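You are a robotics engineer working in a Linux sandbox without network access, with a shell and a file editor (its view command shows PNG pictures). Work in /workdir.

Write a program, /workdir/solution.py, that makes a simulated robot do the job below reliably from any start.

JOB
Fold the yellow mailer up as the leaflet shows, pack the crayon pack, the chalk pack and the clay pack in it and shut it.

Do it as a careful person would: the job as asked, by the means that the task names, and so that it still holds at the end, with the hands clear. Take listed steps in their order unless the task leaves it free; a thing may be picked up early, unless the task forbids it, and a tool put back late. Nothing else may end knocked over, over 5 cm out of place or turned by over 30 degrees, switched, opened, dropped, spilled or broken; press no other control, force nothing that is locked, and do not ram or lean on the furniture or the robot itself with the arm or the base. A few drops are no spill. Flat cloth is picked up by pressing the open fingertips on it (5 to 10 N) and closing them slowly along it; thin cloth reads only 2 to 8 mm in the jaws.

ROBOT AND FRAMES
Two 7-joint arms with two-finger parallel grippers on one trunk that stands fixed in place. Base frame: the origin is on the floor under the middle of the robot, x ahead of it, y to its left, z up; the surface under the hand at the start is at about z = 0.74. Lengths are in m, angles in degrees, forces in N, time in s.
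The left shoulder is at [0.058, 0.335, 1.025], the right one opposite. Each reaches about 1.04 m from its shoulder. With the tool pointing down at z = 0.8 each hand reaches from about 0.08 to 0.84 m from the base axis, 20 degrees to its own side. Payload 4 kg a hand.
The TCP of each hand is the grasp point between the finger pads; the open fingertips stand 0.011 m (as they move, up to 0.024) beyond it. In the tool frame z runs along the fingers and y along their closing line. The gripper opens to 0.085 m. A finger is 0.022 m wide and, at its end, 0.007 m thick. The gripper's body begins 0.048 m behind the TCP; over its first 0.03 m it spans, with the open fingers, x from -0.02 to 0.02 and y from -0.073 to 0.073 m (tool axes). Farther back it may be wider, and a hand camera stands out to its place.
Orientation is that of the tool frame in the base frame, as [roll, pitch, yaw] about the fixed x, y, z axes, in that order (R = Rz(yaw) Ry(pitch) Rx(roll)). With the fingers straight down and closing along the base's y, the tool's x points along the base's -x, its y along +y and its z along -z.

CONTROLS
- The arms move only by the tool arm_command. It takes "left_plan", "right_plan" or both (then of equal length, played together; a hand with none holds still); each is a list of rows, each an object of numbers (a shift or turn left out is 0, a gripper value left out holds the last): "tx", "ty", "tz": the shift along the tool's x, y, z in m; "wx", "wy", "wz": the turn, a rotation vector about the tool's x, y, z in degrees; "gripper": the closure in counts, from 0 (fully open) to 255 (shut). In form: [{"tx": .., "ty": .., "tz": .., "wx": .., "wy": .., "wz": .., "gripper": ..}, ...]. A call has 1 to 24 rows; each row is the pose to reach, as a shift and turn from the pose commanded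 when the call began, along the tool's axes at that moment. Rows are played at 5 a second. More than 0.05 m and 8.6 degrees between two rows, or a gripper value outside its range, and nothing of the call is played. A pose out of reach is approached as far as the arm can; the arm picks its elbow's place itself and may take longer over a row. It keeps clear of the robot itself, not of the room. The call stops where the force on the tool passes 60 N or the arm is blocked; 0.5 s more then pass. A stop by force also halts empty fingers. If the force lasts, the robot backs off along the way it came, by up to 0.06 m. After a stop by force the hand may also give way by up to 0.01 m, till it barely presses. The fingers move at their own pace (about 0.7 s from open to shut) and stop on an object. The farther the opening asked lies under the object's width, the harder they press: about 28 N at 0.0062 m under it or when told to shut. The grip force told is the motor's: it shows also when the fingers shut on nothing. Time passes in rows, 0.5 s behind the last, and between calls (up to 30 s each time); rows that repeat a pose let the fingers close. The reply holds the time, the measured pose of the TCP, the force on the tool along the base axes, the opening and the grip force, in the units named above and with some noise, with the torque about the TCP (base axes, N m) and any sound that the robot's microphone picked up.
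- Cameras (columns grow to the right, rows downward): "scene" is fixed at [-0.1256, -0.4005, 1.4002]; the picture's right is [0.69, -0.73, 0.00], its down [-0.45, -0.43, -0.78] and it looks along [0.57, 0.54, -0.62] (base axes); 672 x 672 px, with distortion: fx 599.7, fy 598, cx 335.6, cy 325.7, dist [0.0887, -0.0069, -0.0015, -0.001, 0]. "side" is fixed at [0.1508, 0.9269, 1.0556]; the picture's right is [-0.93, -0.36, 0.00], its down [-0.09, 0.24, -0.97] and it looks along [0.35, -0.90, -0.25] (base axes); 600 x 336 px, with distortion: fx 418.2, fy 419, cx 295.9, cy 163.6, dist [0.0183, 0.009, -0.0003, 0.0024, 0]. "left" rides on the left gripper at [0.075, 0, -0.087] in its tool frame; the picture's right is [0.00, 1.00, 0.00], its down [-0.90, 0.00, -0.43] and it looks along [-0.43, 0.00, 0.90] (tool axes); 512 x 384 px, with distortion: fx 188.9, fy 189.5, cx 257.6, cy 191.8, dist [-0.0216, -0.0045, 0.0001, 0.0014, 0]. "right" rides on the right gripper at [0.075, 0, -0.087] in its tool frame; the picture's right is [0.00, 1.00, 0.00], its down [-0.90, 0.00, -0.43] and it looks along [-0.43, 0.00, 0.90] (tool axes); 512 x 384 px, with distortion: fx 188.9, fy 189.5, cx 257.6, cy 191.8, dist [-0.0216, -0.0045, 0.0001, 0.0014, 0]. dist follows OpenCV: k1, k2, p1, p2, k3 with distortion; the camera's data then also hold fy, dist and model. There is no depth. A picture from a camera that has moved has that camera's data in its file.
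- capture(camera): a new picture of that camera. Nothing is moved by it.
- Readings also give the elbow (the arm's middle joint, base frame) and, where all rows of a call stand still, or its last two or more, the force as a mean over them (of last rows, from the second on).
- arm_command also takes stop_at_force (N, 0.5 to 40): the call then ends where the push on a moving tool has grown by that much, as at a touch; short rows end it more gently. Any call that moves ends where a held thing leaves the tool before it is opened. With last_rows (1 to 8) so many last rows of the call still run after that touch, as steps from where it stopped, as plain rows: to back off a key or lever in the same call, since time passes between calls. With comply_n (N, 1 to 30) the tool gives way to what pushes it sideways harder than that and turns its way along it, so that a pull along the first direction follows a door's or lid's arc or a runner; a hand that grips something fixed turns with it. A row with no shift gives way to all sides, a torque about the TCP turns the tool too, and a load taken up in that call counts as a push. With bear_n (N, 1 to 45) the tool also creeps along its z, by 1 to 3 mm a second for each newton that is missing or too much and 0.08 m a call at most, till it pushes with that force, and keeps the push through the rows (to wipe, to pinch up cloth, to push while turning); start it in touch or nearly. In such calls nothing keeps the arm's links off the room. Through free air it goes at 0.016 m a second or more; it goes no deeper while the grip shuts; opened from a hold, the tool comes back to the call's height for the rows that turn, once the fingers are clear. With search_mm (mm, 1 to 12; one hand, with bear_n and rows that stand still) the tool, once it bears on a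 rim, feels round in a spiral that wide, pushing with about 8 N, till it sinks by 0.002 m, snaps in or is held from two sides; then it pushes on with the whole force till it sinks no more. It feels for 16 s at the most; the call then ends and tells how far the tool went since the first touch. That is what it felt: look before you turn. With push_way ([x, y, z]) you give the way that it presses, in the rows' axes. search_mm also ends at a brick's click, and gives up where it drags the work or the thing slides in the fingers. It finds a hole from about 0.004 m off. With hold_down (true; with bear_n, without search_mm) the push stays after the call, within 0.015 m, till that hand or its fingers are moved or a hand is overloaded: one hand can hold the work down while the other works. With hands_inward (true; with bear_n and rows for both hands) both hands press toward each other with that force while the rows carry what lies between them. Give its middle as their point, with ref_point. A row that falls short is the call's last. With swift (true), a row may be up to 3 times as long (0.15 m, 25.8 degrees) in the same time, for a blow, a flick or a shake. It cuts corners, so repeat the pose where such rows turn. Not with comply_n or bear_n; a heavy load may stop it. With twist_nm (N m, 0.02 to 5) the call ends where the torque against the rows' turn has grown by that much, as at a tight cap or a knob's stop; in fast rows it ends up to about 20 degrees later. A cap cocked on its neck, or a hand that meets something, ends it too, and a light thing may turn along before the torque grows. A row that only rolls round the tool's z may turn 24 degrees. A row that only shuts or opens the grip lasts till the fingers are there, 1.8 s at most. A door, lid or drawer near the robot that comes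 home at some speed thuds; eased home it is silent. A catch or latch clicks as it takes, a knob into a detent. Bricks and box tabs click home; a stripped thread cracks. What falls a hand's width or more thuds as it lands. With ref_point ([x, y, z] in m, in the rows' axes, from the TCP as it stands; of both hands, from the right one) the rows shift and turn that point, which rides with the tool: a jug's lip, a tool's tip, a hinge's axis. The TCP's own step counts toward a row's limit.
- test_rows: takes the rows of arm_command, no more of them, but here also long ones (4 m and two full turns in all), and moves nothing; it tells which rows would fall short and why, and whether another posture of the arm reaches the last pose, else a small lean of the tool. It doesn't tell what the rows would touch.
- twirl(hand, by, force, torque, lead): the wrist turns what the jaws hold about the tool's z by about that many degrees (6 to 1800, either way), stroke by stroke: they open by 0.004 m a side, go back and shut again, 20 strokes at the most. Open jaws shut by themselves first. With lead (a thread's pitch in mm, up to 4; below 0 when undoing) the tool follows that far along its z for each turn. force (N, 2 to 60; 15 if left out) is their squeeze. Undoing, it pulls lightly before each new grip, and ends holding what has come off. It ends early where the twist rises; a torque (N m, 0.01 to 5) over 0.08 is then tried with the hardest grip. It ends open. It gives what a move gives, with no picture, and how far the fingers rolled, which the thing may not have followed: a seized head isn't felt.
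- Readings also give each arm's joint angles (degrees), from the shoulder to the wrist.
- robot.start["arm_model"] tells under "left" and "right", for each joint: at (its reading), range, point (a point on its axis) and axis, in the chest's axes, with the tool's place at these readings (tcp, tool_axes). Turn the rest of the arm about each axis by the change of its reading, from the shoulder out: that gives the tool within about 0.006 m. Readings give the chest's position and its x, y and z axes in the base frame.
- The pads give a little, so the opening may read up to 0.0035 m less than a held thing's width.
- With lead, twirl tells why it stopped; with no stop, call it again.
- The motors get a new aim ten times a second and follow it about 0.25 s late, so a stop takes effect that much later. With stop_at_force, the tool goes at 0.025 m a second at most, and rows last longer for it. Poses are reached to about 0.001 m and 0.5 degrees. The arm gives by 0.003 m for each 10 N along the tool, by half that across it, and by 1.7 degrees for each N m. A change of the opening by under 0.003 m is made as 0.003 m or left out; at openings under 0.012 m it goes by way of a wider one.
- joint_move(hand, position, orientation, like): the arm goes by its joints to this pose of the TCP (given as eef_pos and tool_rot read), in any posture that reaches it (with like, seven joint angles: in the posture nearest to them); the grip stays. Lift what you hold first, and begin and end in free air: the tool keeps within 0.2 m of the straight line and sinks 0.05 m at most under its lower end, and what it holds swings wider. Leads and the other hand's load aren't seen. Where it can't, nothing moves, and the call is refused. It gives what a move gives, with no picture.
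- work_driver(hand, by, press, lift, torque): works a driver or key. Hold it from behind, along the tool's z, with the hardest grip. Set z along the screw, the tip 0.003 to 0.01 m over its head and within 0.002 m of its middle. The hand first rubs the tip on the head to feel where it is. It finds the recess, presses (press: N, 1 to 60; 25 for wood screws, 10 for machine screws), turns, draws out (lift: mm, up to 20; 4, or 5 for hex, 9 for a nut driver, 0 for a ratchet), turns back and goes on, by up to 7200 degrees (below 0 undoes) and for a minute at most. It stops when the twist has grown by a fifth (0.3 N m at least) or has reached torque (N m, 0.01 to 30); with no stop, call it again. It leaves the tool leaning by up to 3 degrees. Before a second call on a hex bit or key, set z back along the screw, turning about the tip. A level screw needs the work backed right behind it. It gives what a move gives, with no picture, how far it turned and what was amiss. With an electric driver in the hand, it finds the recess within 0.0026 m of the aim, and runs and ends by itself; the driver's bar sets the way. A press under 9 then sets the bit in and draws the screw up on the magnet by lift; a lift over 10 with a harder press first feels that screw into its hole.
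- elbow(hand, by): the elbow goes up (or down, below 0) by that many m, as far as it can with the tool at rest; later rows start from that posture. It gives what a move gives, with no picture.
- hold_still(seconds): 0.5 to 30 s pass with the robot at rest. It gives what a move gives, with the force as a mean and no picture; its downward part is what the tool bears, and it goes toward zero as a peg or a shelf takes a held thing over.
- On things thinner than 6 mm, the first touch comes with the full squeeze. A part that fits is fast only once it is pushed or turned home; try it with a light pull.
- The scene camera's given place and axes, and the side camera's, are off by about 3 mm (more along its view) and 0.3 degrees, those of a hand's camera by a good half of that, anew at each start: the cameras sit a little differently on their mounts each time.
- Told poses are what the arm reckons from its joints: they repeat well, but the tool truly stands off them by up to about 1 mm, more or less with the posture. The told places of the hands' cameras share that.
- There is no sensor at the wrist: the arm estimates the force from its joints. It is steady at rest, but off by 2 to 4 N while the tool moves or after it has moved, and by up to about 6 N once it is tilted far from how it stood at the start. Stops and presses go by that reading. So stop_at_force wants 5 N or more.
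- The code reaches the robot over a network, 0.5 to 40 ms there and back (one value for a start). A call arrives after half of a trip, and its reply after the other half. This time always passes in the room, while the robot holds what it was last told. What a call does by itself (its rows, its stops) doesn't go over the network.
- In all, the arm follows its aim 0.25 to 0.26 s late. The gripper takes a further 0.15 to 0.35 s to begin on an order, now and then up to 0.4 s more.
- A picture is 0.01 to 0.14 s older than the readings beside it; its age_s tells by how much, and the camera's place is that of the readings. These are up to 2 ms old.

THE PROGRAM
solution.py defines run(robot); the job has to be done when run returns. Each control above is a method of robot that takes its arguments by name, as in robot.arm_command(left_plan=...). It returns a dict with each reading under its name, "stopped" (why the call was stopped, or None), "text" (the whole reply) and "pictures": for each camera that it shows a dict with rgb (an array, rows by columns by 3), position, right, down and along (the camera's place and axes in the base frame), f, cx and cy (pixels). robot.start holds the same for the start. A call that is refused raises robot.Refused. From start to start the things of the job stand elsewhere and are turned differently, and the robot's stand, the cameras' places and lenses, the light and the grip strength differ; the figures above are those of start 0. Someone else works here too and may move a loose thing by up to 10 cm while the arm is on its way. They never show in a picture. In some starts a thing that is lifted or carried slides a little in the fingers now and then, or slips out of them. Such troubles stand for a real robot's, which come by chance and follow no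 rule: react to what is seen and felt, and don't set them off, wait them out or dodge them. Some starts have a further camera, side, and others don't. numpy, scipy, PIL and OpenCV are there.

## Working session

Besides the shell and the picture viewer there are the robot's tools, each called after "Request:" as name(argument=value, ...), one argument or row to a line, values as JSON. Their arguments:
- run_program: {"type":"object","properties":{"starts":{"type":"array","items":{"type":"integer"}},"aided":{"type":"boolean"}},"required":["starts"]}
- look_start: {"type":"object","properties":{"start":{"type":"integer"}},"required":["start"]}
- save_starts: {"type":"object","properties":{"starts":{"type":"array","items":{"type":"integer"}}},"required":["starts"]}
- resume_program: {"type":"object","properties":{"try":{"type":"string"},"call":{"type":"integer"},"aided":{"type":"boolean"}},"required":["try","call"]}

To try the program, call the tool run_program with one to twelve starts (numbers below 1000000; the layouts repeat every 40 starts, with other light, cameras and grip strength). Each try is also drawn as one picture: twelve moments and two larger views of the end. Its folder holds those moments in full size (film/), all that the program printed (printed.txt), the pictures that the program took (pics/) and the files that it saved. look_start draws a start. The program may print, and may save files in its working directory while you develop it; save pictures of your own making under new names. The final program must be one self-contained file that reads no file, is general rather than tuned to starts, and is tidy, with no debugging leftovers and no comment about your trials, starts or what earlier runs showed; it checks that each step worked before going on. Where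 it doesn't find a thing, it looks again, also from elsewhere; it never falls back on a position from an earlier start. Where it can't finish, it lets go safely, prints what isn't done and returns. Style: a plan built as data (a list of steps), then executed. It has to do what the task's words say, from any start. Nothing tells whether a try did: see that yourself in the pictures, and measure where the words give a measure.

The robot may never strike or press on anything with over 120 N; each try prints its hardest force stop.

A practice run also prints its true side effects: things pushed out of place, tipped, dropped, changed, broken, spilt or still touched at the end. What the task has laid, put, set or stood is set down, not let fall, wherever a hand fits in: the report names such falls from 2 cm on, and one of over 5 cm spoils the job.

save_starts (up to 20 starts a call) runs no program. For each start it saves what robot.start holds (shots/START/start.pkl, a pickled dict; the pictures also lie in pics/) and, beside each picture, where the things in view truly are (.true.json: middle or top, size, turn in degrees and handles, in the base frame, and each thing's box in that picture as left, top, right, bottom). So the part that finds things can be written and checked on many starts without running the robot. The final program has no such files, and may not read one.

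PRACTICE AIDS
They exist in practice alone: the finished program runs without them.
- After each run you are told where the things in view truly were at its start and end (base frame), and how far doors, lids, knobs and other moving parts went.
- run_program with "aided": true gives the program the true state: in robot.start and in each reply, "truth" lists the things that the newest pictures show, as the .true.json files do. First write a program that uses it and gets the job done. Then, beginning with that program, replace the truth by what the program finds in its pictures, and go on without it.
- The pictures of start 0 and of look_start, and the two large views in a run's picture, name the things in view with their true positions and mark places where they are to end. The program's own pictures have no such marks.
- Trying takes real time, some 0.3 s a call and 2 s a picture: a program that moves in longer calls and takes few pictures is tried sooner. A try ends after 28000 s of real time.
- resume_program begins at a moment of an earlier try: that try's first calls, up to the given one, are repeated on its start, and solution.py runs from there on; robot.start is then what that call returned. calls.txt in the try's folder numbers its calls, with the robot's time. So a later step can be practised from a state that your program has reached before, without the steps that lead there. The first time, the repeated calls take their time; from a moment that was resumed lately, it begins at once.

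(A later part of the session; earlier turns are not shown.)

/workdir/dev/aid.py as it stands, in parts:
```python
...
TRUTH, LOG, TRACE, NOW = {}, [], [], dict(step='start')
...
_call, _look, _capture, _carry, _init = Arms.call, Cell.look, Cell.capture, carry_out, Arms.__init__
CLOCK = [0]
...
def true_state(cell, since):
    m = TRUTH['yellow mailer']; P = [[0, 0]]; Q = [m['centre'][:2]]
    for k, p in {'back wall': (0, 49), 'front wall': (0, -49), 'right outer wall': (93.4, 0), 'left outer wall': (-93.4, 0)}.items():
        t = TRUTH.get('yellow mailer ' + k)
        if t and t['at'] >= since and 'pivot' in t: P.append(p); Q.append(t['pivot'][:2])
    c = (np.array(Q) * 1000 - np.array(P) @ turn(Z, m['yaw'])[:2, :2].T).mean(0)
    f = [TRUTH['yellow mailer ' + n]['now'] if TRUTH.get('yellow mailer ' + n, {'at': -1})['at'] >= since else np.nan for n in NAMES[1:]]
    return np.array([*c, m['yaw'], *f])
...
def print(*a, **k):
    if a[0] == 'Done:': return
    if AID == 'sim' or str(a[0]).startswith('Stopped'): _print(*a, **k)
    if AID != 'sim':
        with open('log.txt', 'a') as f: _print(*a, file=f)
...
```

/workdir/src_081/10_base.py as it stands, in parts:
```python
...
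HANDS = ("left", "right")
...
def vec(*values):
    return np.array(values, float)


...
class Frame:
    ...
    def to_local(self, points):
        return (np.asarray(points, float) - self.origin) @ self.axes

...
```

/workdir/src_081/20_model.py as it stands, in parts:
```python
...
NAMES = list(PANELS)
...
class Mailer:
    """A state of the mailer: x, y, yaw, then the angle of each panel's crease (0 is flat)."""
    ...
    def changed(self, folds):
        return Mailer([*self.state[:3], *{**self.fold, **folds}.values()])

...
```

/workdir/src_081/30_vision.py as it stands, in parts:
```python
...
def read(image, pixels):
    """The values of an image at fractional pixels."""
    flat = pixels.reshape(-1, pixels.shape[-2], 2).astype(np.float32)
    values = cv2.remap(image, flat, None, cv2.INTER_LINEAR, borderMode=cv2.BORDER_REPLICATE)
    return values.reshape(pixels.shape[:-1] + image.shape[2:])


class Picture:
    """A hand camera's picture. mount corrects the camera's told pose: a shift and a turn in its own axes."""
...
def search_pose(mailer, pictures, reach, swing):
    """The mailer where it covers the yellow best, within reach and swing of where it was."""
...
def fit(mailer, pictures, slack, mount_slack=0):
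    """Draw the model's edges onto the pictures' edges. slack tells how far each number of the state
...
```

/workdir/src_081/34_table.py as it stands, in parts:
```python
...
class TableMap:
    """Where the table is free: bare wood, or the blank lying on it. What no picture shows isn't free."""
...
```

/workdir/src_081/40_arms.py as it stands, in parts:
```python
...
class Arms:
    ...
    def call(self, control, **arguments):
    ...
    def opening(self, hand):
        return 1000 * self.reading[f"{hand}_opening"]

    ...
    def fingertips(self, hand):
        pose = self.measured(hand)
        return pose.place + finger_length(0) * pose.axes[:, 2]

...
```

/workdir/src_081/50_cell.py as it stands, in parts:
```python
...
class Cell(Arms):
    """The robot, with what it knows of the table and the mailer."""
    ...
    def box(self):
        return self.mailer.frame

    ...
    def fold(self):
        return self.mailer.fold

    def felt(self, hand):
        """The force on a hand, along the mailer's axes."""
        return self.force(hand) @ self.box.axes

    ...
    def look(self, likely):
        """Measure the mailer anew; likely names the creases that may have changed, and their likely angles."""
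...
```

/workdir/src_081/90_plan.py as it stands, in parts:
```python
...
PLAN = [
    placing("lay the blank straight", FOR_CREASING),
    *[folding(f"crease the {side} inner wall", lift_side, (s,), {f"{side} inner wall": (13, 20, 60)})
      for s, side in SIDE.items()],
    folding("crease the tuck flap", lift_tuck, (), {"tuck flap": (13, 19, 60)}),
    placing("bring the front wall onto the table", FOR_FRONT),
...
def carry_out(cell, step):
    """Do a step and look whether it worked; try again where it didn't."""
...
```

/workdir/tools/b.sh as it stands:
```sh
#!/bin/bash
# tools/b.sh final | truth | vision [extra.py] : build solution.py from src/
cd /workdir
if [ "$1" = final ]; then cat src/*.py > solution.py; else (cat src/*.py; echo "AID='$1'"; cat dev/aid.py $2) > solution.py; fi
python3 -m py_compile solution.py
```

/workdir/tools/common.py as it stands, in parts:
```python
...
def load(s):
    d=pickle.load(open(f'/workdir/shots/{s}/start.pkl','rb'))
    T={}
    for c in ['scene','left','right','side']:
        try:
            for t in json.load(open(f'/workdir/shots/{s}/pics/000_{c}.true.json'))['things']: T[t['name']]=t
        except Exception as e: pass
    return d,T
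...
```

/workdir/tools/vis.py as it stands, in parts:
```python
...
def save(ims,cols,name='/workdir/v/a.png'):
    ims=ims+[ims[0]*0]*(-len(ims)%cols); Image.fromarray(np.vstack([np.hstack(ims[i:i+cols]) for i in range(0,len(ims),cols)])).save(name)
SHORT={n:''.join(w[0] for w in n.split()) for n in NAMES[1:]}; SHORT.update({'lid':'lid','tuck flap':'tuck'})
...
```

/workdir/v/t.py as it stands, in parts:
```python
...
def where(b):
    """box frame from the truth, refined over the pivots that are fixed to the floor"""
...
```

```bash
cd /workdir && cat runs/082_start222/log.txt; sed -n 140,260p src/60_flat.py; cat src/10_base.py
```

```text
8 begin [0. 0. 0.] row=nan rwt=87 riw=5 fw=nan bw=nan rfe=91 rbe=91 R [-1.  0. -1.] 0 L [-2. -0.  2.] 0 23
13 left [-0. -0.  0.] row=nan rwt=nan riw=nan fw=74 bw=71 rfe=91 rbe=nan R [-1.  0.  0.] 0 L [-1. -2.  2.] 22 0
18 left [-0. -0.  0.] row=nan rwt=nan riw=nan fw=74 bw=71 rfe=91 rbe=91 R [-1.  0.  0.] 0 L [-0. -2.  3.] 22 0
23 left [-0.  1.  0.] row=nan rwt=nan riw=nan fw=74 bw=71 rfe=91 rbe=91 R [-1.  1.  0.] 0 L [-0. -3.  3.] 3 23
28 left [-0.  0.  0.] row=nan rwt=nan riw=nan fw=75 bw=71 rfe=91 rbe=91 R [-1.  0.  0.] 0 L [ 1. -6. 21.] 3 23
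33 left [-0.  0.  0.] row=nan rwt=nan riw=nan fw=83 bw=78 rfe=91 rbe=91 R [-1.  0.  0.] 0 L [ 0. -4. 18.] 3 23
38 left [-0.  0.  0.] row=nan rwt=nan riw=nan fw=91 bw=87 rfe=91 rbe=91 R [-1.  0.  0.] 0 L [-0. -3. 15.] 3 23
43 left [-0.  0.  0.] row=nan rwt=nan riw=nan fw=93 bw=89 rfe=91 rbe=nan R [-0.  0.  0.] 0 L [-1. -5. 23.] 3 24
48 left [-0.  0.  0.] row=nan rwt=nan riw=nan fw=93 bw=90 rfe=91 rbe=nan R [-0.  0.  0.] 0 L [-2. -7. 33.] 3 24
53 left [-0.  0.  0.] row=nan rwt=nan riw=nan fw=93 bw=90 rfe=91 rbe=nan R [-1.  0.  0.] 0 L [-3. -9. 43.] 3 23
58 left [-0. -0.  0.] row=nan rwt=nan riw=nan fw=93 bw=91 rfe=91 rbe=nan R [-1.  1.  0.] 0 L [ -4. -12.  55.] 3 23
63 right [0. 0. 0.] row=18 rwt=87 riw=5 fw=93 bw=91 rfe=nan rbe=nan R [-2. -2.  2.] 52 L [ -4. -12.  55.] 3 23
68 right [0. 0. 0.] row=13 rwt=111 riw=6 fw=nan bw=nan rfe=91 rbe=91 R [-1. -2.  3.] 52 L [ -3. -11.  55.] 3 23
73 right [1. 0. 0.] row=17 rwt=128 riw=10 fw=nan bw=nan rfe=91 rbe=92 R [ 3. -1.  4.] 40 L [ -3. -11.  55.] 3 23
   [74] stopped in row 5 (right hand): the force on the tool changed by as much as was asked; the commanded pose now lies on the row's line, as far along as t
78 right [1. 0. 0.] row=16 rwt=131 riw=11 fw=nan bw=nan rfe=94 rbe=94 R [0. 0. 1.] 35 L [-2. -3.  9.] 3 23
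Trouble something is in the way of the right hand
    for _ in range(12):
        stride, more = min(6 if bend < 16 else 12, angle - bend), np.clip(0.6 * (push - pressure(bend)), -4, 4)
        way = []
        for to in np.linspace(bend, bend + stride, int(np.ceil(stride / 3)) + 1)[1:]:
            swing = raised(out, to) - raised(out, bend)
            way.append(aim + length * swing + give(UPRIGHT, -push * swing - more * raised(out, to)))
        cell.move(hand, *map(edge_at, way))
        aim, edge = way[-1], box.to_local(cell.fingertips(hand)) - half * out
        bend = max(0, np.degrees(np.arctan2(edge[2], (edge - hinge) @ out)))
        kept = pressure(bend) > push / 3
        if bend > angle - 3 or not kept:
            break
    cell.move_both({hand: [edge_at(edge)], holder: [held]}, step=6)
    beyond = hinge + (length + 14) * out
    cell.move(hand, edge_at(edge + 8 * out - 3 * Z), edge_at(beyond + (edge[2] + (-6 if kept else 2)) * Z),
              edge_at(beyond + 70 * Z), step=20)
    cell.move(holder, *release, above)


def lift_side(cell, s):
    lift_edge(cell, SIDE[s], (s * 156, 0), s * U, 60.7, (s * 132, 0), lean(-s * 30), 16 + cell.attempts, 54)


def lift_tuck(cell):
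    lift_edge(cell, "left", (-12, 202.5), V, 54, (10, 180), lean(38), 25 + cell.attempts, 50)


def lift_front(cell):
    lift_edge(cell, "right", (24, -49), -V, 58.5, (20, 2), lean(-24, 28), 29 + cell.attempts, 44)


# ---------------------------------------------------------------- front wall, back wall and ears

def fold_front(cell):
    """Slip under the creased front wall, raise it and push it far over the floor."""
    box, holder_axes, axes = cell.box, lean(-22, 28), lean(20, -8)

    def at(angle, radius, dz=0):
        return box.tip(vec(40, -49, HALF_CARD + dz) + radius * raised(-V, angle) - lead(axes, V - 0.5 * Z), axes)

    cell.move_both({"left": [box.low([12, 2, 60], holder_axes)], "right": [box.low([40, -135, 70], axes)]})
    release = cell.hold("left", (12, 2), holder_axes, 40, 10, brace=-4 * V)
    cell.move("right", at(17, 72, -13))
    cell.move("right", at(17, 62, -13), at(17, 52, -13), at(24, 52, -14), at(31, 52, -15), at(40, 53, -16),
              at(50, 53, -16), at(60, 54, -15), at(70, 54, -13), at(80, 55, -11), step=10)
    cell.move("right", *[at(angle, 47) for angle in (90, 100, 110, 120, 130, 140, 148, 155, 160, 160)])
    cell.move("right", *[at(angle, 47) for angle in range(150, 55, -10)], at(60, 70, 30))
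    cell.move("left", *release, box.low([12, 2, 90], holder_axes))


def fold_back(cell):
    """Raise back wall, lid and tuck flap as one lever by the flap's edge, in two strokes, so that the
    lid's crease isn't bent; then push the wall itself far over the floor."""
    box, holder_axes, tilted = cell.box, lean(35), lean(0, 18)
    lever = 201 - 0.35 * max(0, cell.fold["tuck flap"] - 21)  # a steeper flap makes it shorter

    def at(angle, radius, dz=0, dv=0, axes=UPRIGHT):
        return box.tip(vec(55, 49 + dv, dz) + radius * raised(V, angle) - 11 * axes[:, 0], axes)

    cell.move_both({"left": [box.tip([-60, 200, 200], UPRIGHT)], "right": [box.low([138, 2, 40], holder_axes)]})
    release = cell.hold("right", (138, 2), holder_axes, 35, 40)
    cell.move("left", at(4.5, 216, 100), at(4.5, 216, 10))
    cell.move("left", at(4.5, 214, -15), at(4.5, lever + 1, -15), *[at(a, lever, -15) for a in (8, 12, 16, 20)], step=8)
    cell.move("left", *[at(a, lever, -15) for a in range(24, 57, 4)])
    cell.move("left", *[at(a, lever, -15) for a in range(50, 25, -6)], at(22, 215, -15), at(22, 228, -15))
    cell.move("left", at(21, 215, -68, 8.5), at(21, lever, -68, 8.5), step=15)
    cell.move("left", *[at(a, lever, -68 + (a - 21) * 0.08, 8.5) for a in np.linspace(21, 85, 15)[1:]])
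    cell.move("left", *[at(a, 138) for a in range(85, 128, 7)])
    cell.move("left", at(126, 110), at(126, 80, axes=tilted), at(126, 52, axes=tilted), step=15)
    cell.move("left", *[at(a, 52, axes=tilted) for a in (138, 138, 147, 147, 153, 153, 153)], step=5)
    cell.move("left", *[at(a, 52, axes=tilted) for a in range(145, 119, -8)], at(110, 70, axes=tilted),
              *[at(a, 105, axes=tilted) for a in range(100, 59, -8)], step=20)
    cell.move("right", *release, box.low([170, 0, 120], UPRIGHT))
    cell.move("left", box.low([0, 150, 270], UPRIGHT))


def fold_ear(cell, s, wall):
    """Sweep an ear round its hinge till it nearly meets its wall."""
    box, hand, back = cell.box, SIDE[s], wall == "back"
    out, upright = (V if back else -V), cell.fold[f"{wall} wall"]
    hinge, inward = s * 90 * U + 49 * out + HALF_CARD * Z + 15 * raised(out, upright), raised(out, upright + 90)
    # How the wrist leans outward and back as the ear's angle grows.
    angles, outward, backward = zip(*([(0, 50, 12), (35, 48, 2), (70, 38, -12), (110, 30, -16), (170, 26, -18)]
                                      if back else [(0, 28, -15), (90, 28, -5), (170, 26, 0)]))

    def at(angle, radius=36, dz=0, deeper=0):
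        along, push = s * cos(angle) * U + sin(angle) * inward, -s * sin(angle) * U + cos(angle) * inward
        spin = np.interp(angle, [35, 110], [12, 0]) if back and s < 0 else 0
        axes = lean(s * np.interp(angle, angles, outward), np.interp(angle, angles, backward), spin)
        point = hinge + radius * along - push * (thickness(axes, push) + HALF_CARD - deeper)
        return box.tip([*point[:2], np.interp(angle, [0, 90, 180], [16, 19, 16]) + dz], axes)

    release = cell.hold_floor(s, box.low([s * 170, -70, 130], lean(s * 25)), v=0, tilt=10)
    if back:
        cell.move(hand, at(-10, 80, 90, -12), at(-10, 70, 15, -14), at(-10, 38, 0, -14))
    else:
        cell.move(hand, at(-10, 35, 90, -48), at(-10, 35, 0, -44), at(-10, 35, 0, -12))
    cell.move(hand, *[at(a, deeper=np.interp(a, [0, 120, 180], [0, 2, 4])) for a in [*range(-10, 181, 10), 180, 180]])
    cell.move(hand, *[at(a) for a in range(165, 69, -15)], at(70, 40, 10, -4), at(70, 70, 90, -4))
    cell.move(SIDE[-s], *release)


"""Fold the yellow mailer as its leaflet shows, pack the three art packs in it and shut it.

Lengths are in mm, angles in degrees, forces in N. Most paths are written in the mailer's own
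frame: its origin is on the table under the middle of the floor, u points to the robot's right,
v toward the lid and z up. A side is +1 (right) or -1 (left).

Card springs back, so each crease is bent well past the angle at which it has to rest.
"""
from collections import namedtuple
from contextlib import suppress
from itertools import count, product

import cv2
import numpy as np
from scipy.optimize import least_squares
from scipy.spatial.transform import Rotation

TABLE = 740.0
U, V, Z = np.eye(3)
HANDS = ("left", "right")
SIDE = {1: "right", -1: "left"}


class Trouble(Exception):
    """Something didn't go as planned; the step may be tried again."""


# ---------------------------------------------------------------- geometry

def vec(*values):
    return np.array(values, float)


def sin(degrees):
    return np.sin(np.radians(degrees))


def cos(degrees):
    return np.cos(np.radians(degrees))


def turn(axis, degrees):
    """The rotation about a unit axis."""
    return cv2.Rodrigues(np.asarray(axis, float) * np.radians(degrees))[0]


def wrap(degrees, period=360):
    return (degrees + period / 2) % period - period / 2


def unit(vectors):
    return vectors / np.maximum(np.linalg.norm(vectors, axis=-1, keepdims=True), 1e-9)


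def raised(out, angle):
    """The level direction out, raised by an angle."""
    return cos(angle) * out + sin(angle) * Z


def lean(u=0, v=0, spin=0):
    """Tool axes with the fingers down and the wrist leaning toward +u and +v. Without spin the jaws
    close along u and the camera is on the robot's side."""
    return turn(V, u) @ turn(U, -v) @ turn(Z, spin) @ np.column_stack([-V, -U, -Z])


def lead(axes, way):
    """The corner of the shut fingertips that leads along a way, from their middle."""
    shares = way @ axes[:, :2]
    return axes[:, :2] @ (np.where(np.abs(shares) > 1e-3, np.sign(shares), 0) * (11, 7))


def thickness(axes, way):
    """How far the shut fingers, which widen behind their tips, stand out along a way."""
    corners = np.array([(x, s * y, z) for x in (-11, 11) for s in (-1, 1) for y, z in ((7, 0), (12, -6))])
    return (corners @ axes.T @ way).max()


def give(axes, force):
    """How much farther the arm has to aim in order to push with a force."""
    return axes @ ((0.72, 0.72, 0.31) * (force @ axes))


def finger_length(opening):
    """How far the fingertips stand beyond the TCP."""
    return np.sqrt(57.5 ** 2 - (opening / 2 - 5.7) ** 2) - 33.2


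Pose = namedtuple("Pose", "place axes opening")


class Frame:
    """A frame on the table: where its origin lies and how its u axis is turned."""

    def __init__(self, x, y, yaw):
        self.x, self.y, self.yaw = x, y, yaw
        self.origin, self.axes = vec(x, y, TABLE), turn(Z, yaw)

    def to_base(self, points):
        return self.origin + np.asarray(points, float) @ self.axes.T

    def to_local(self, points):
        return (np.asarray(points, float) - self.origin) @ self.axes

    def tip(self, point, axes, opening=0.0, width=None):
        """The pose with the middle of the fingertips at a point. width is that of a thing which keeps
        the jaws from reaching their opening."""
        back = finger_length(opening if width is None else width) * axes[:, 2]
        return Pose(self.to_base(np.asarray(point, float) - back), self.axes @ axes, opening)

    def low(self, point, axes, opening=0.0, width=None):
        """The same, with the fingertips' lowest corner at the point's height."""
        return self.tip(np.asarray(point, float) - lead(axes, -Z)[2] * Z, axes, opening, width)
```

Request:
resume_program(
  try="081_start222",
  call=247,
  aided=true,
)

```text
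start 222: the program ran to its end; ended at 388 s after 78 calls; force stops 0; side effects: kit box is still touched; kit box left front ear is still touched; kit box left back ear is still touched; kit box right side is still touched; kit box right inner is still touched; kit box left side is still touched; picture: runs/083_start222/film.png
truly, at the start (base frame, m): yellow mailer middle [0.34, 0.169, 0.741], turned -105.0 degrees; crayon pack middle [0.317, -0.165, 0.753], turned -71.0 degrees; yellow mailer inside top [0.344, 0.168, 0.743], turned -105.0 degrees; chalk pack middle [0.395, -0.144, 0.753], turned -80.0 degrees; clay pack middle [0.472, -0.123, 0.753], turned -72.0 degrees; art goods tray middle [0.395, -0.144, 0.747], turned -75.0 degrees; yellow mailer back wall middle [0.416, 0.148, 0.741], turned to -0.0 degrees (shut 90.0, open 0.0); yellow mailer lid middle [0.49, 0.128, 0.741], turned to -0.0 degrees (shut 90.0, open 0.0); green plug middle [0.477, -0.327, 0.746], turned -90.0 degrees; yellow mailer left back ear middle [0.444, 0.256, 0.741], turned to 0.0 degrees (shut 90.0, open 0.0); yellow mailer left lid wing middle [0.518, 0.228, 0.741], turned to 0.0 degrees (shut 90.0, open 0.0); yellow mailer right lid wing middle [0.462, 0.028, 0.741], turned to 0.0 degrees (shut 90.0, open 0.0); yellow mailer right back ear middle [0.385, 0.042, 0.741], turned to 0.0 degrees (shut 90.0, open 0.0); green plug middle [0.477, -0.353, 0.746], turned -90.0 degrees; green lead middle [0.591, -0.34, 0.743]; yellow mailer tuck flap middle [0.561, 0.108, 0.741], turned to -0.0 degrees (shut 90.0, open 0.0)
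truly, at the end (base frame, m): yellow mailer middle [0.444, 0.224, 0.741], turned -95.0 degrees; crayon pack middle [0.317, -0.165, 0.753], turned -71.0 degrees; chalk pack middle [0.395, -0.144, 0.753], turned -80.0 degrees; clay pack middle [0.472, -0.123, 0.753], turned -72.0 degrees; yellow mailer right wall top middle [0.436, 0.133, 0.801], turned to 77.8 degrees (shut 90.0, open 0.0); yellow mailer left front ear middle [0.426, 0.316, 0.769], turned to 90.4 degrees (shut 90.0, open 0.0); yellow mailer left back ear middle [0.48, 0.311, 0.77], turned to 90.5 degrees (shut 90.0, open 0.0); yellow mailer right inner wall middle [0.439, 0.165, 0.802], turned to 15.0 degrees (shut 90.0, open 0.0); yellow mailer left outer wall middle [0.455, 0.347, 0.742], turned to 0.1 degrees (shut 90.0, open 0.0); yellow mailer right outer wall middle [0.436, 0.13, 0.771], turned to 88.3 degrees (shut 90.0, open 0.0); yellow mailer right front ear middle [0.41, 0.137, 0.769], turned to 89.4 degrees (shut 90.0, open 0.0); yellow mailer right back ear middle [0.464, 0.133, 0.77], turned to 91.1 degrees (shut 90.0, open 0.0); yellow mailer left wall top middle [0.458, 0.38, 0.742], turned to 0.7 degrees (shut 90.0, open 0.0); yellow mailer right lid wing middle [0.484, 0.117, 0.848], turned to 1.5 degrees (shut 90.0, open 0.0); yellow mailer left lid wing middle [0.503, 0.323, 0.848], turned to 0.1 degrees (shut 90.0, open 0.0); yellow mailer left inner wall middle [0.461, 0.409, 0.753], turned to 22.7 degrees (shut 90.0, open 0.0)
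truly, parts that move: yellow mailer back wall turns from 90 (shut) to 0 (open) degrees: -0 at the start, -0 to 144.6 on the way, 90 at the end; yellow mailer lid turns from 90 (shut) to 0 (open) degrees: -0 at the start, -0 to 14.2 on the way, 0.6 at the end; yellow mailer left back ear turns from 90 (shut) to 0 (open) degrees: 0 at the start, -14.9 to 172 on the way, 90.5 at the end; yellow mailer left lid wing turns from 90 (shut) to 0 (open) degrees: 0 at the start, 0 to 0.1 on the way, 0.1 at the end; yellow mailer right lid wing turns from 90 (shut) to 0 (open) degrees: 0 at the start, 0 to 2.5 on the way, 1.5 at the end; yellow mailer right back ear turns from 90 (shut) to 0 (open) degrees: 0 at the start, -15 to 172 on the way, 91.1 at the end; yellow mailer tuck flap turns from 90 (shut) to 0 (open) degrees: -0 at the start, -0 to 45.6 on the way, 20.3 at the end; yellow mailer left wall top turns from 90 (shut) to 0 (open) degrees: -0 at the start, -0 to 11.5 on the way, 0.7 at the end
```

```bash
cd /workdir && cat runs/083_start222/log.txt | cut -c1-260; ls runs/081_start222/film; python3 - <<'E'
import json
for n in ('285_left','286_right','316_left','317_right'):
    j=json.load(open(f'/workdir/runs/081_start222/pics/{n}.json')); print(n,j.get('position'))
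E
```

```text
8 begin [0. 0. 0.] row=47 rwt=60 riw=5 fw=nan bw=nan rfe=73 rbe=91 R [-1.  1.  0.] 0 L [-1. -2. -0.] 0 22
13 left [ 0. -0.  0.] row=nan rwt=nan riw=nan fw=72 bw=70 rfe=nan rbe=91 R [-1.  1.  1.] 0 L [-1. -1.  3.] 22 0
18 left [ 0. -0.  0.] row=nan rwt=nan riw=nan fw=72 bw=70 rfe=nan rbe=91 R [-1.  1.  1.] 0 L [-0. -1.  2.] 22 0
23 left [0. 1. 0.] row=nan rwt=nan riw=nan fw=72 bw=70 rfe=nan rbe=91 R [-1.  1.  1.] 0 L [-0. -1.  2.] 3 23
28 left [0. 1. 0.] row=nan rwt=nan riw=nan fw=74 bw=72 rfe=nan rbe=91 R [-1.  1.  2.] 0 L [-0. -6. 18.] 3 24
33 left [0. 1. 0.] row=nan rwt=nan riw=nan fw=82 bw=79 rfe=nan rbe=91 R [-1.  1.  2.] 0 L [-1. -5. 16.] 3 23
38 left [0. 1. 0.] row=nan rwt=nan riw=nan fw=90 bw=87 rfe=nan rbe=91 R [-1.  1.  2.] 0 L [-2. -4. 11.] 3 23
43 left [0. 1. 0.] row=nan rwt=nan riw=nan fw=92 bw=89 rfe=88 rbe=nan R [-1.  1.  2.] 0 L [-3. -6. 20.] 3 23
48 left [0. 1. 0.] row=nan rwt=nan riw=nan fw=92 bw=90 rfe=88 rbe=nan R [-1.  1.  2.] 0 L [-3. -6. 32.] 3 22
53 left [0. 1. 0.] row=nan rwt=nan riw=nan fw=93 bw=90 rfe=88 rbe=nan R [-1.  1.  2.] 0 L [-3. -8. 43.] 3 24
58 left [0. 1. 0.] row=nan rwt=nan riw=nan fw=93 bw=90 rfe=88 rbe=nan R [-1.  1.  2.] 0 L [ -5. -10.  55.] 3 23
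63 right [0. 0. 0.] row=47 rwt=60 riw=5 fw=93 bw=90 rfe=nan rbe=nan R [-2. -2.  1.] 52 L [ -5. -11.  56.] 3 23
68 right [1. 0. 0.] row=49 rwt=75 riw=7 fw=nan bw=nan rfe=88 rbe=91 R [-1. -3.  2.] 52 L [ -5. -10.  55.] 3 23
73 right [1. 0. 0.] row=86 rwt=81 riw=11 fw=nan bw=nan rfe=89 rbe=91 R [ 0. -0.  0.] 40 L [-5. -9. 55.] 3 22
   [74] stopped in row 3 (right hand): the force on the tool changed by as much as was asked; the commanded pose now lies on the row's line, as far along as t
78 right [1. 1. 0.] row=88 rwt=78 riw=15 fw=nan bw=nan rfe=89 rbe=91 R [ 1. -0.  4.] 35 L [-4. -3.  6.] 3 23
Trouble something is in the way of the right hand
00_0s.png
01_24s.png
02_59s.png
03_80s.png
04_104s.png
05_148s.png
06_188s.png
07_263s.png
08_331s.png
09_412s.png
10_567s.png
11_627s.png
285_left [0.3583, 0.3803, 1.1426]
286_right [0.3328, 0.0813, 1.1411]
316_left [0.3568, 0.3812, 1.1413]
317_right [0.3328, 0.0814, 1.1419]
```

```bash
cd /workdir && python3 - <<'E'
from PIL import Image, ImageDraw
d='runs/081_start222/pics/'
W=Image.new('RGB',(1500,900))
L=[('270_left',(100,100,220,220)),('285_left',(90,100,210,220)),('316_left',(115,80,235,200)),('271_right',(220,100,340,220)),('286_right',(250,100,370,220)),('317_right',(275,85,395,205))]
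for i,(n,b) in enumerate(L):
    im=Image.open(f'{d}{n}.png').crop(b).resize((500,450),Image.LANCZOS); ImageDraw.Draw(im).text((4,4),n,fill=(255,0,0))
    W.paste(im,((i%3)*500,(i//3)*450))
W.save('v/m222b.png')
E
```

```text
(no output)
```

View /workdir/v/m222b.png

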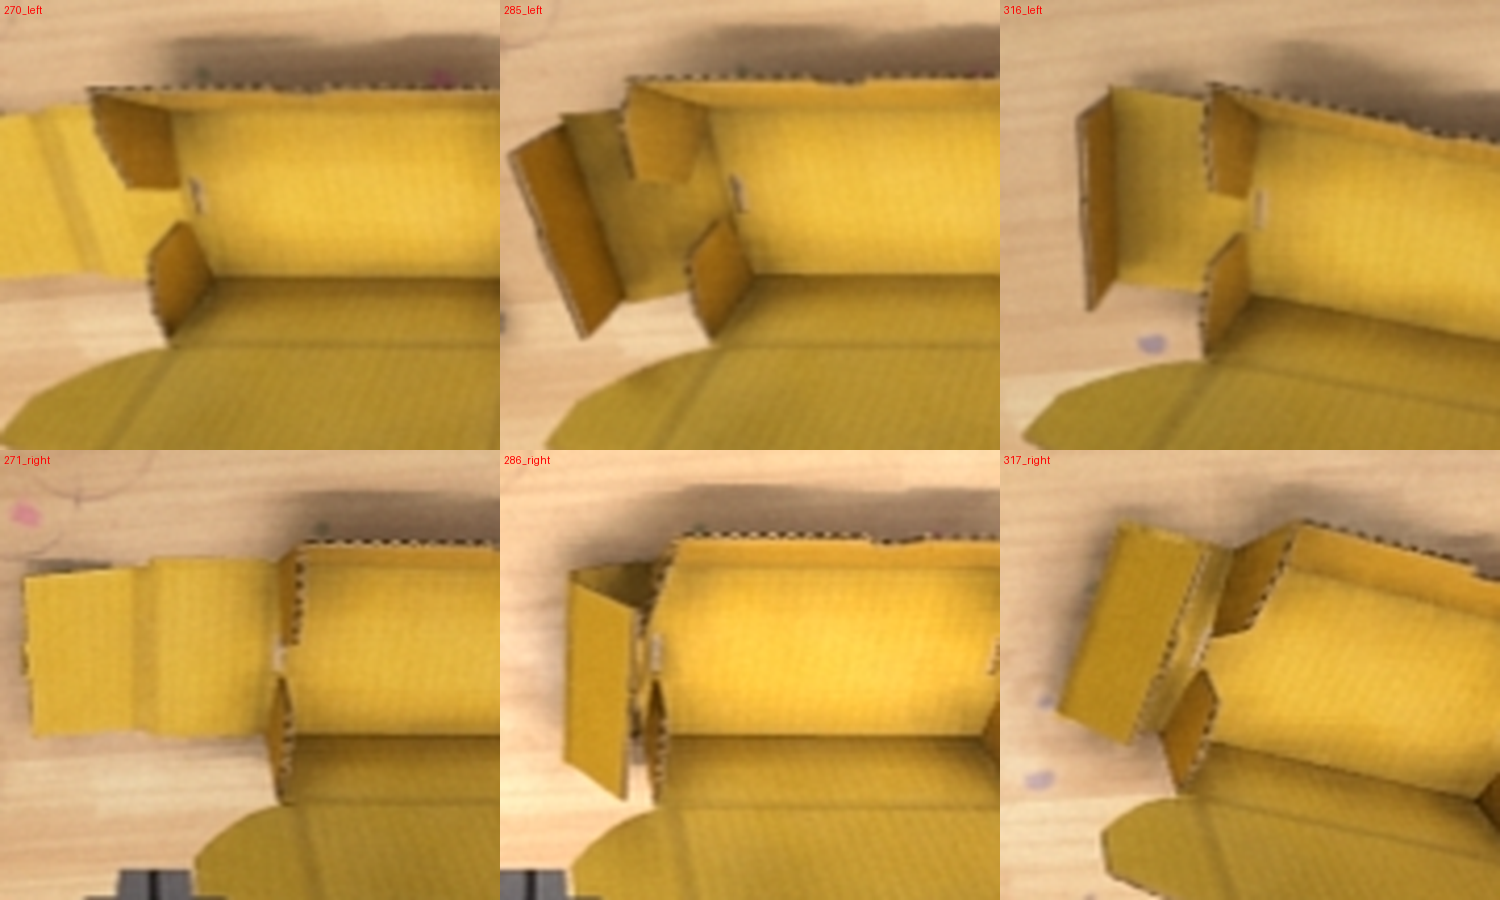

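```bash
cd /workdir && cat src/30_vision.py | sed -n 1,80p; cat runs/081_start222/pics/005_left.json; cat tools/vis.py
```

```text
# ---------------------------------------------------------------- seeing

CARD_YELLOW = 0.30


def disc(size):
    return cv2.getStructuringElement(cv2.MORPH_ELLIPSE, (size, size))


def read(image, pixels):
    """The values of an image at fractional pixels."""
    flat = pixels.reshape(-1, pixels.shape[-2], 2).astype(np.float32)
    values = cv2.remap(image, flat, None, cv2.INTER_LINEAR, borderMode=cv2.BORDER_REPLICATE)
    return values.reshape(pixels.shape[:-1] + image.shape[2:])


class Picture:
    """A hand camera's picture. mount corrects the camera's told pose: a shift and a turn in its own axes."""

    def __init__(self, hand, data, mount):
        self.hand, self.data = hand, data
        self.remount(mount)
        self.rgb = cv2.GaussianBlur(np.asarray(data["rgb"], np.float32), (0, 0), 0.6) + 4
        red, green, blue = np.moveaxis(self.rgb, 2, 0)
        self.yellow = (green - blue) / (green + blue)
        self.card = (self.yellow > CARD_YELLOW) & (red > 0.95 * green)
        light = np.log(self.rgb.sum(2))
        self.dark_line = cv2.morphologyEx(light, cv2.MORPH_BLACKHAT, disc(7))
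        black = ((self.rgb.max(2) < 85) & (np.ptp(self.rgb, axis=2) < 22)).astype(np.uint8)
        column, row = int(data["cx"]), int(data["cy"])
        black[row + 16:, column - 12:column + 12] = 1
        gripper = cv2.dilate(cv2.morphologyEx(black, cv2.MORPH_OPEN, disc(5)), disc(13))
        self.clear = np.pad(1.0 - gripper[3:-3, 3:-3], 3).astype(np.float32)
        self.near_line = cv2.dilate(self.dark_line, disc(3)) * self.clear
        self.vote = (2.0 * self.card - 1).astype(np.float32) * self.clear

    def remount(self, mount):
        told = np.array([self.data[name] for name in ("right", "down", "along")], float).T
        self.mount = np.array(mount, float)
        self.eye = 1000 * np.array(self.data["position"], float) + told @ self.mount[:3]
        self.axes = told @ Rotation.from_rotvec(self.mount[3:], degrees=True).as_matrix()

    def project(self, points):
        local = (points - self.eye) @ self.axes
        x, y = np.moveaxis(np.clip(local[..., :2] / np.maximum(local[..., 2:], 1), -1.8, 1.8), -1, 0)
        k1, k2, p1, p2, k3 = self.data.get("dist", [0] * 5)
        r2 = x * x + y * y
        gain = 1 + r2 * (k1 + r2 * (k2 + r2 * k3))
        x, y = x * gain + 2 * p1 * x * y + p2 * (r2 + 2 * x * x), y * gain + 2 * p2 * x * y + p1 * (r2 + 2 * y * y)
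        f = self.data["f"]
        return np.stack([f * x + self.data["cx"], self.data.get("fy", f) * y + self.data["cy"]], -1) - 0.5

    def on_level(self, pixels, z):
        """The points at a height that some pixels show."""
        f, centre = self.data["f"], (self.data["cx"] - 0.5, self.data["cy"] - 0.5)
        lens = np.array([(f, 0, centre[0]), (0, self.data.get("fy", f), centre[1]), (0, 0, 1)])
        slopes = cv2.undistortPoints(pixels[:, None], lens, np.array(self.data.get("dist", [0] * 5), float))[:, 0]
        rays = np.pad(slopes, ((0, 0), (0, 1)), constant_values=1) @ self.axes.T
        return self.eye + rays * (z - self.eye[2]) / np.minimum(rays[:, 2:], -0.05)

    def covered(self, mailer):
        """The pixels that the mailer would cover."""
        mask = np.zeros(self.card.shape, np.uint8)
        for outline in mailer.outlines():
            cv2.fillPoly(mask, [np.round(8 * self.project(outline)).astype(np.int32)], 1, shift=3)
        return mask > 0


def overlap(mailer, pictures):
    """Yellow pixels that the mailer would cover, less the others that it would cover."""
    return sum(picture.vote[picture.covered(mailer)].sum() for picture in pictures)


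def search_pose(mailer, pictures, reach, swing):
    """The mailer where it covers the yellow best, within reach and swing of where it was."""
    points = mailer.frame.to_local(np.concatenate(
        [outline + share * (outline.mean(0) - outline) for outline in mailer.outlines() for share in (0.05, 0.5)]))
    votes = [cv2.GaussianBlur(picture.vote, (0, 0), 2) for picture in pictures]

    def slide(place, yaw, reach):
{"position": [0.375, 0.3309, 1.122], "right": [0.0021, 1.0, -0.0045], "down": [0.9019, 0.0, 0.432], "along": [0.432, -0.0049, -0.9019], "f": 188.9, "cx": 257.6, "cy": 191.8, "fy": 189.5, "dist": [-0.0216, -0.0045, 0.0001, 0.0014, 0], "model": "radial", "age_s": 0.037}import sys,glob,pickle,time,json
from PIL import Image
exec(''.join(open(f).read() for f in sorted(glob.glob('/workdir/src/[123]*.py'))))
np.set_printoptions(precision=2,suppress=True,linewidth=200)
def true_mailer(T):
    m=T['yellow mailer']; P=[[0,0]]; Q=[m['centre'][:2]]
    f={n:T.get('yellow mailer '+n,{}).get('now',0) for n in NAMES[1:]}
    return Mailer([m['centre'][0]*1000,m['centre'][1]*1000,m['yaw'],*f.values()])
def draw(m,p,k=2,crop=None):
    im=cv2.resize(np.asarray(p.data['rgb']),None,fx=k,fy=k,interpolation=cv2.INTER_CUBIC); e=visible_edges(m,p); d=find_edges(e,p,2) if len(e.panel) else []
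    for q,o,x in zip(e.pixel,e.outer,d): cv2.circle(im,tuple(np.round(((q+.5)*k-.5)*8).astype(int)),8,(255,0,0) if not abs(x)<1.5 else (0,90,255) if o else (0,255,255),-1,shift=3)
    return im if crop is None else im[crop[0]*k:crop[1]*k]
def save(ims,cols,name='/workdir/v/a.png'):
    ims=ims+[ims[0]*0]*(-len(ims)%cols); Image.fromarray(np.vstack([np.hstack(ims[i:i+cols]) for i in range(0,len(ims),cols)])).save(name)
SHORT={n:''.join(w[0] for w in n.split()) for n in NAMES[1:]}; SHORT.update({'lid':'lid','tuck flap':'tuck'})
def loadlog(run):
    L,table=pickle.load(open(sorted(glob.glob(f'/workdir/runs/{run}*/log.pkl'),key=len)[0],'rb')); looks=[]; pics=[]
    for e in L:
        if e['kind']=='pic': pics.append(e)
        else: e['pics']=pics; pics=[]; looks.append(e)
    return looks,table
def pic(e): return Picture(e['hand'],{**e['data'],'rgb':cv2.imdecode(e['data']['rgb'],1)},e['mount'])
def show(s,ref=None,tol=2.5): return ' '.join(f'{SHORT[n]}={a:.0f}' for k,(n,a) in enumerate(zip(NAMES[1:],s[3:])) if np.isfinite(a) and (ref is None or not abs(a-ref[3+k])<tol))
```

```bash
cd /workdir && cat > tools/cal.py <<'E'
"""tools/cal.py RUN : mounts and table map from the saved survey pictures of a final-build try -> v/cal.py"""
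import sys,zlib,base64
exec(open('/workdir/tools/vis.py').read())
def load(f,hand,m=np.zeros(6)): return Picture(hand,{**json.load(open(f[:-3]+'json')),'rgb':np.array(Image.open(f).convert('RGB'))},m)
fs=[f for f in sorted(glob.glob(f'/workdir/runs/{sys.argv[1]}/pics/*.png')) if '/000_' not in f]
P=[load(f,'left' if 'left' in f else 'right') for f in fs[:6]]
slack=np.pad(vec(10,10,5),(0,len(NAMES)-1))
b,q=fit(search_pose(Mailer([410,180,-90,*slack[3:]]),P[:2],280,180),P[:2],slack)
b,q=fit(b,P,slack,mount_slack=2.0); print(b.state[:3],q); T=TableMap(P)
m={p.hand:list(map(float,p.mount)) for p in P}
open('/workdir/v/cal.py','w').write("CAL='%s'\n"%base64.b64encode(zlib.compress(pickle.dumps((m,float(T.edge),np.clip(T.distance,-120,120).astype(int).tolist())),9)).decode())
E
python3 tools/cal.py 081_start222
cat > v/x6.py <<'E'
def run(robot):
    cell = Cell(robot)
    mounts, edge, distance = pickle.loads(zlib.decompress(base64.b64decode(CAL)))
    cell.table = TableMap.__new__(TableMap); cell.table.edge, cell.table.distance = edge, np.array(distance, np.float32); cell.mounts.update({h: np.array(m) for h, m in mounts.items()})
    K = ('right outer wall', 'right wall top', 'right inner wall', 'front wall', 'back wall', 'right front ear', 'right back ear')
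    def state():
        t0 = CLOCK[0] + 1; [_call(cell, 'capture', camera=c) and None for c in ()]; [cell.call('capture', camera=c) for c in ('scene', 'side', 'left', 'right')]; return true_state(cell, t0)
    names = [s.name for s in PLAN]; i = names.index(FIRST); j = names.index(LAST) + 1; f = {}
    for s in PLAN[:i]: f.update(s.likely); cell.berth = s.arguments[0] if s.act is drag else cell.berth
    t = state(); cell.mailer = Mailer(np.where(np.isfinite(t), t, Mailer(np.zeros(len(t))).changed(f).state)); cell.look({})
    print('model', ' '.join(f"{SHORT[n]}={cell.fold[n]:.0f}" for n in K))
    def show(tag):
        t = state(); print(' ', cell.calls, tag, (t[:3] - cell.mailer.state[:3]).round(), ' '.join(f"{SHORT[n]}={t[2 + NAMES.index(n)]:.0f}" for n in K if np.isfinite(t[2 + NAMES.index(n)])), 'tip', cell.box.to_local(cell.fingertips(tag)).round(), 'R', cell.felt('right').round(), round(cell.opening('right')), 'L', cell.felt('left').round())
    mv = cell.move
    def move(hand, *way, **k):
        if hand == 'right' and SPLIT and 'stop_at_force' not in k and NOW['step'].startswith('roll'):
            for w in way: mv(hand, w, **k); show(hand)
        else: mv(hand, *way, **k); show(hand)
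    if TRACED: cell.move = move
    try:
        for s in PLAN[i:j]: carry_out(cell, s)
    except Trouble as e: print('Stopped', e)
SPLIT, TRACED = False, True
E
(cat v/cal.py v/x6.py; echo "FIRST='roll the right side over'; LAST='lock the right side'; MOST_ATTEMPTS=1") > v/x7.py; tools/b.sh vision v/x7.py
```

```text
[ 340.6   168.31 -105.28] 0.9785918173168411
```

Request:
resume_program(
  try="081_start222",
  call=233,
  aided=true,
)

```text
start 222: the program ran to its end; ended at 410 s after 174 calls; force stops 0; side effects: none; picture: runs/084_start222/film.png
truly, at the start (base frame, m): yellow mailer middle [0.34, 0.169, 0.741], turned -105.0 degrees; crayon pack middle [0.317, -0.165, 0.753], turned -71.0 degrees; yellow mailer inside top [0.344, 0.168, 0.743], turned -105.0 degrees; chalk pack middle [0.395, -0.144, 0.753], turned -80.0 degrees; clay pack middle [0.472, -0.123, 0.753], turned -72.0 degrees; art goods tray middle [0.395, -0.144, 0.747], turned -75.0 degrees; yellow mailer back wall middle [0.416, 0.148, 0.741], turned to -0.0 degrees (shut 90.0, open 0.0); yellow mailer lid middle [0.49, 0.128, 0.741], turned to -0.0 degrees (shut 90.0, open 0.0); green plug middle [0.477, -0.327, 0.746], turned -90.0 degrees; yellow mailer left back ear middle [0.444, 0.256, 0.741], turned to 0.0 degrees (shut 90.0, open 0.0); yellow mailer left lid wing middle [0.518, 0.228, 0.741], turned to 0.0 degrees (shut 90.0, open 0.0); yellow mailer right lid wing middle [0.462, 0.028, 0.741], turned to 0.0 degrees (shut 90.0, open 0.0); yellow mailer right back ear middle [0.385, 0.042, 0.741], turned to 0.0 degrees (shut 90.0, open 0.0); green plug middle [0.477, -0.353, 0.746], turned -90.0 degrees; green lead middle [0.591, -0.34, 0.743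]; yellow mailer tuck flap middle [0.561, 0.108, 0.741], turned to -0.0 degrees (shut 90.0, open 0.0)
truly, at the end (base frame, m): yellow mailer middle [0.443, 0.223, 0.741], turned -95.0 degrees; crayon pack middle [0.317, -0.165, 0.753], turned -71.0 degrees; yellow mailer inside top [0.447, 0.222, 0.743], turned -95.0 degrees; chalk pack middle [0.395, -0.144, 0.753], turned -80.0 degrees; clay pack middle [0.472, -0.123, 0.753], turned -72.0 degrees; yellow mailer tuck flap middle [0.486, 0.219, 0.92], turned to 20.3 degrees (shut 90.0, open 0.0); yellow mailer right lid wing middle [0.484, 0.115, 0.848], turned to 1.4 degrees (shut 90.0, open 0.0); yellow mailer left lid wing middle [0.503, 0.321, 0.848], turned to 0.1 degrees (shut 90.0, open 0.0); yellow mailer right wall top middle [0.435, 0.133, 0.8], turned to 94.1 degrees (shut 90.0, open 0.0); yellow mailer lid middle [0.494, 0.218, 0.848], turned to 0.5 degrees (shut 90.0, open 0.0); yellow mailer right outer wall middle [0.434, 0.13, 0.771], turned to 89.6 degrees (shut 90.0, open 0.0); yellow mailer right inner wall middle [0.435, 0.137, 0.771], turned to 85.2 degrees (shut 90.0, open 0.0); yellow mailer left front ear middle [0.424, 0.315, 0.769], turned to 89.8 degrees (shut 90.0, open 0.0); yellow mailer left back ear middle [0.48, 0.31, 0.77], turned to 89.7 degrees (shut 90.0, open 0.0); yellow mailer left inner wall middle [0.46, 0.407, 0.754], turned to 22.7 degrees (shut 90.0, open 0.0); yellow mailer left wall top middle [0.457, 0.378, 0.742], turned to 0.7 degrees (shut 90.0, open 0.0)
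truly, parts that move: yellow mailer back wall turns from 90 (shut) to 0 (open) degrees: -0 at the start, -0 to 144.6 on the way, 88.6 at the end; yellow mailer lid turns from 90 (shut) to 0 (open) degrees: -0 at the start, -0 to 14.2 on the way, 0.5 at the end; yellow mailer left back ear turns from 90 (shut) to 0 (open) degrees: 0 at the start, -14.9 to 172 on the way, 89.7 at the end; yellow mailer left lid wing turns from 90 (shut) to 0 (open) degrees: 0 at the start, 0 to 0.1 on the way, 0.1 at the end; yellow mailer right lid wing turns from 90 (shut) to 0 (open) degrees: 0 at the start, 0 to 2.5 on the way, 1.4 at the end; yellow mailer right back ear turns from 90 (shut) to 0 (open) degrees: 0 at the start, -15 to 172 on the way, 89.7 at the end; yellow mailer tuck flap turns from 90 (shut) to 0 (open) degrees: -0 at the start, -0 to 45.6 on the way, 20.3 at the end; yellow mailer left wall top turns from 90 (shut) to 0 (open) degrees: -0 at the start, -0 to 11.5 on the way, 0.7 at the end
```

```bash
cd /workdir && cat runs/084_start222/log.txt | cut -c1-200
```

```text
[7 335s F2] start: [444. 222. -95.] bw=72 | q0.94 [ 0.9 -0.7 -0.1] 
model row=1 rwt=0 riw=22 fw=75 bw=72 rfe=90 rbe=91
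  13 left [-1.  1.  0.] fw=75 bw=73 rfe=93 rbe=93 tip [-29.  -7.  10.] R [-0. -0.  2.] 0 L [-1. -0.  1.]
  18 left [-1.  1.  0.] fw=75 bw=73 rfe=93 rbe=93 tip [-29.  -7.   5.] R [-0. -0.  1.] 0 L [-2.  0. 26.]
  23 left [-1.  1.  0.] fw=75 bw=73 rfe=93 rbe=93 tip [-29.  -7.   4.] R [-0. -0.  2.] 0 L [-0. -1. 39.]
  28 right [-1.  1.  0.] rwt=1 riw=22 fw=75 bw=73 rfe=93 rbe=93 tip [230. -13.  30.] R [-1. -2.  2.] 0 L [-0. -1. 38.]
  33 right [-1.  1.  0.] row=5 rwt=12 riw=51 fw=75 bw=73 rfe=93 rbe=93 tip [175. -13.  19.] R [ 2. -2.  2.] 0 L [-0. -1. 38.]
  38 right [-1.  1.  0.] row=95 rwt=8 riw=32 fw=75 bw=73 rfe=109 rbe=106 tip [ 82. -13.  76.] R [ 0. -2.  0.] 0 L [-0. -1. 38.]
  43 right [-1.  1.  0.] row=96 rwt=67 riw=39 fw=73 bw=71 rfe=113 rbe=109 tip [ 72. -12.  63.] R [-2. -1.  9.] 0 L [-0. -1. 38.]
  48 right [-1.  1.  0.] row=46 rwt=116 riw=-9 fw=72 bw=71 rfe=69 rbe=93 tip [121. -12.  52.] R [ 8. -6. 21.] 0 L [-1. -1. 38.]
  53 right [-1.  1.  0.] row=47 rwt=59 riw=8 fw=72 bw=71 tip [171. -12. 110.] R [-1. -2.  1.] 0 L [-1. -1. 39.]
  58 left [-2.  1.  0.] row=47 rwt=59 riw=8 fw=72 rfe=73 rbe=93 tip [-29. -32. 133.] R [-2. -1.  1.] 0 L [-1. -0. -1.]
[61 365s F39] roll the right side over: [443.  222.6 -95. ] fw=72 rfe=73 row=47 rwt=59 riw=8 | q0.93 [ 1.1 -0.7  0. ] rfe+17 rwt-11 riw+14
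  66 left [-1.  0. -0.] fw=72 bw=71 rbe=93 tip [-90.   1.  65.] R [-2.  1. -0.] 0 L [-1. -0.  2.]
  71 left [-1.  0. -0.] fw=72 bw=71 rbe=93 tip [-91.   1.  20.] R [-2.  1. -0.] 0 L [ 1. -2.  2.]
  76 left [-1.  1. -0.] fw=72 bw=71 rbe=93 tip [-91.   1.  21.] R [-2.  1. -0.] 0 L [ 1. -2.  2.]
  81 left [-1.  1. -0.] fw=74 bw=72 rbe=93 tip [-91.   1.  20.] R [-2.  1. -0.] 0 L [ 1. -7. 19.]
  86 left [-1.  1. -0.] fw=83 bw=80 rbe=93 tip [-91.   1.  12.] R [-2.  1. -0.] 0 L [-0. -6. 14.]
  91 left [-1.  1. -0.] fw=89 bw=87 rbe=93 tip [-91.   2.   7.] R [-2.  1. -0.] 0 L [-0. -5. 11.]
  96 right [-1.  1. -0.] row=47 rwt=59 riw=8 fw=90 bw=88 tip [176. -19.  82.] R [-2. -1.  1.] 52 L [-0. -4. 10.]
  101 right [-1.  1. -0.] row=49 rwt=72 riw=11 rfe=86 rbe=93 tip [126. -13.  48.] R [-2. -2.  2.] 52 L [-0. -4.  9.]
  106 right [-1.  1. -0.] row=85 rwt=82 riw=14 rfe=89 rbe=93 tip [ 79. -12.  52.] R [ 1. -2.  2.] 40 L [-0. -3.  9.]
  111 right [-1.  1. -0.] row=89 rwt=98 riw=52 fw=90 bw=88 rfe=89 rbe=91 tip [ 77. -13.  14.] R [-1.  1.  3.] 36 L [-0. -4. 10.]
  116 right [-0.  1. -0.] row=89 rwt=98 riw=62 fw=90 bw=88 tip [ 82. -12.  14.] R [-3.  1. -1.] 26 L [-0. -3.  9.]
  121 right [-0. -0. -0.] row=90 rwt=71 riw=103 fw=91 bw=88 rfe=89 rbe=90 tip [ 86. -13.  14.] R [-2.  1. -0.] 23 L [-0. -2.  8.]
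  126 right [-0.  0. -0.] row=90 rwt=72 riw=103 fw=91 rfe=89 rbe=90 tip [ 88. -12.  15.] R [-1.  1. -1.] 15 L [-0. -3.  8.]
   [127] heard: click
  131 right [-0.  0. -0.] row=90 rwt=80 riw=99 fw=91 rfe=89 rbe=90 tip [ 90. -13.  15.] R [2. 0. 0.] 10 L [-0. -2.  7.]
  136 right [-0.  0. -0.] row=90 rwt=81 riw=99 fw=91 rfe=90 rbe=90 tip [ 91. -13.  15.] R [2. 1. 0.] 9 L [-0. -3.  8.]
  141 right [-0.  0. -0.] row=90 rwt=81 riw=99 fw=91 rfe=90 rbe=90 tip [ 90. -13.  15.] R [ 6. -4. 20.] 9 L [-1. -2.  7.]
  146 right [-0.  0. -0.] row=90 rwt=82 riw=98 fw=91 rfe=89 rbe=90 tip [ 90. -13.  13.] R [-1.  0. -1.] 20 L [-0. -3.  8.]
  151 right [-0.  0. -0.] row=90 rwt=82 riw=98 rfe=89 rbe=90 tip [ 90. -13.  78.] R [-1.  2.  1.] 0 L [-0. -3.  8.]
  156 right [-0.  0. -0.] row=90 rwt=94 riw=85 rbe=90 tip [ 88. -13.  62.] R [ 4. -5. 21.] 0 L [-1. -2.  7.]
  161 right [-0.  0. -0.] row=90 rwt=94 riw=85 rbe=90 tip [ 89. -13.  69.] R [-1.  1.  0.] 0 L [-0. -3.  8.]
  166 right [-0.  0. -0.] rwt=94 fw=91 bw=89 tip [ 90. -13. 129.] R [-2.  0.  0.] 0 L [-0. -3.  8.]
  171 left [-1.  1. -0.] row=90 rwt=94 riw=85 fw=91 rbe=90 tip [-91.   1. 131.] R [-2.  0.  0.] 0 L [-0. -1.  2.]
[174 410s F22] lock the right side: [443.  222.9 -95. ] fw=91 bw=87 row=90 rwt=94 riw=85 lbe=90 | q0.94 [ 0.6 -1.  -0.2] fw-8 rwt+11
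```

```bash
cd /workdir && cat > v/x8.py <<'E'
def run(robot):
    cell = Cell(robot); print(robot.start.get('text'))
    t0 = CLOCK[0] + 1; [cell.call('capture', camera=c) for c in ('scene', 'side', 'left', 'right')]; t = true_state(cell, t0); cell.mailer = Mailer(np.nan_to_num(t))
    print(t[:3], ' '.join(f"{SHORT[n]}={a:.0f}" for n, a in zip(NAMES[1:], t[3:]) if np.isfinite(a)), *[cell.box.to_local(cell.fingertips(h)).round() for h in HANDS])
E
tools/b.sh vision v/x8.py
```

```text
(no output)
```

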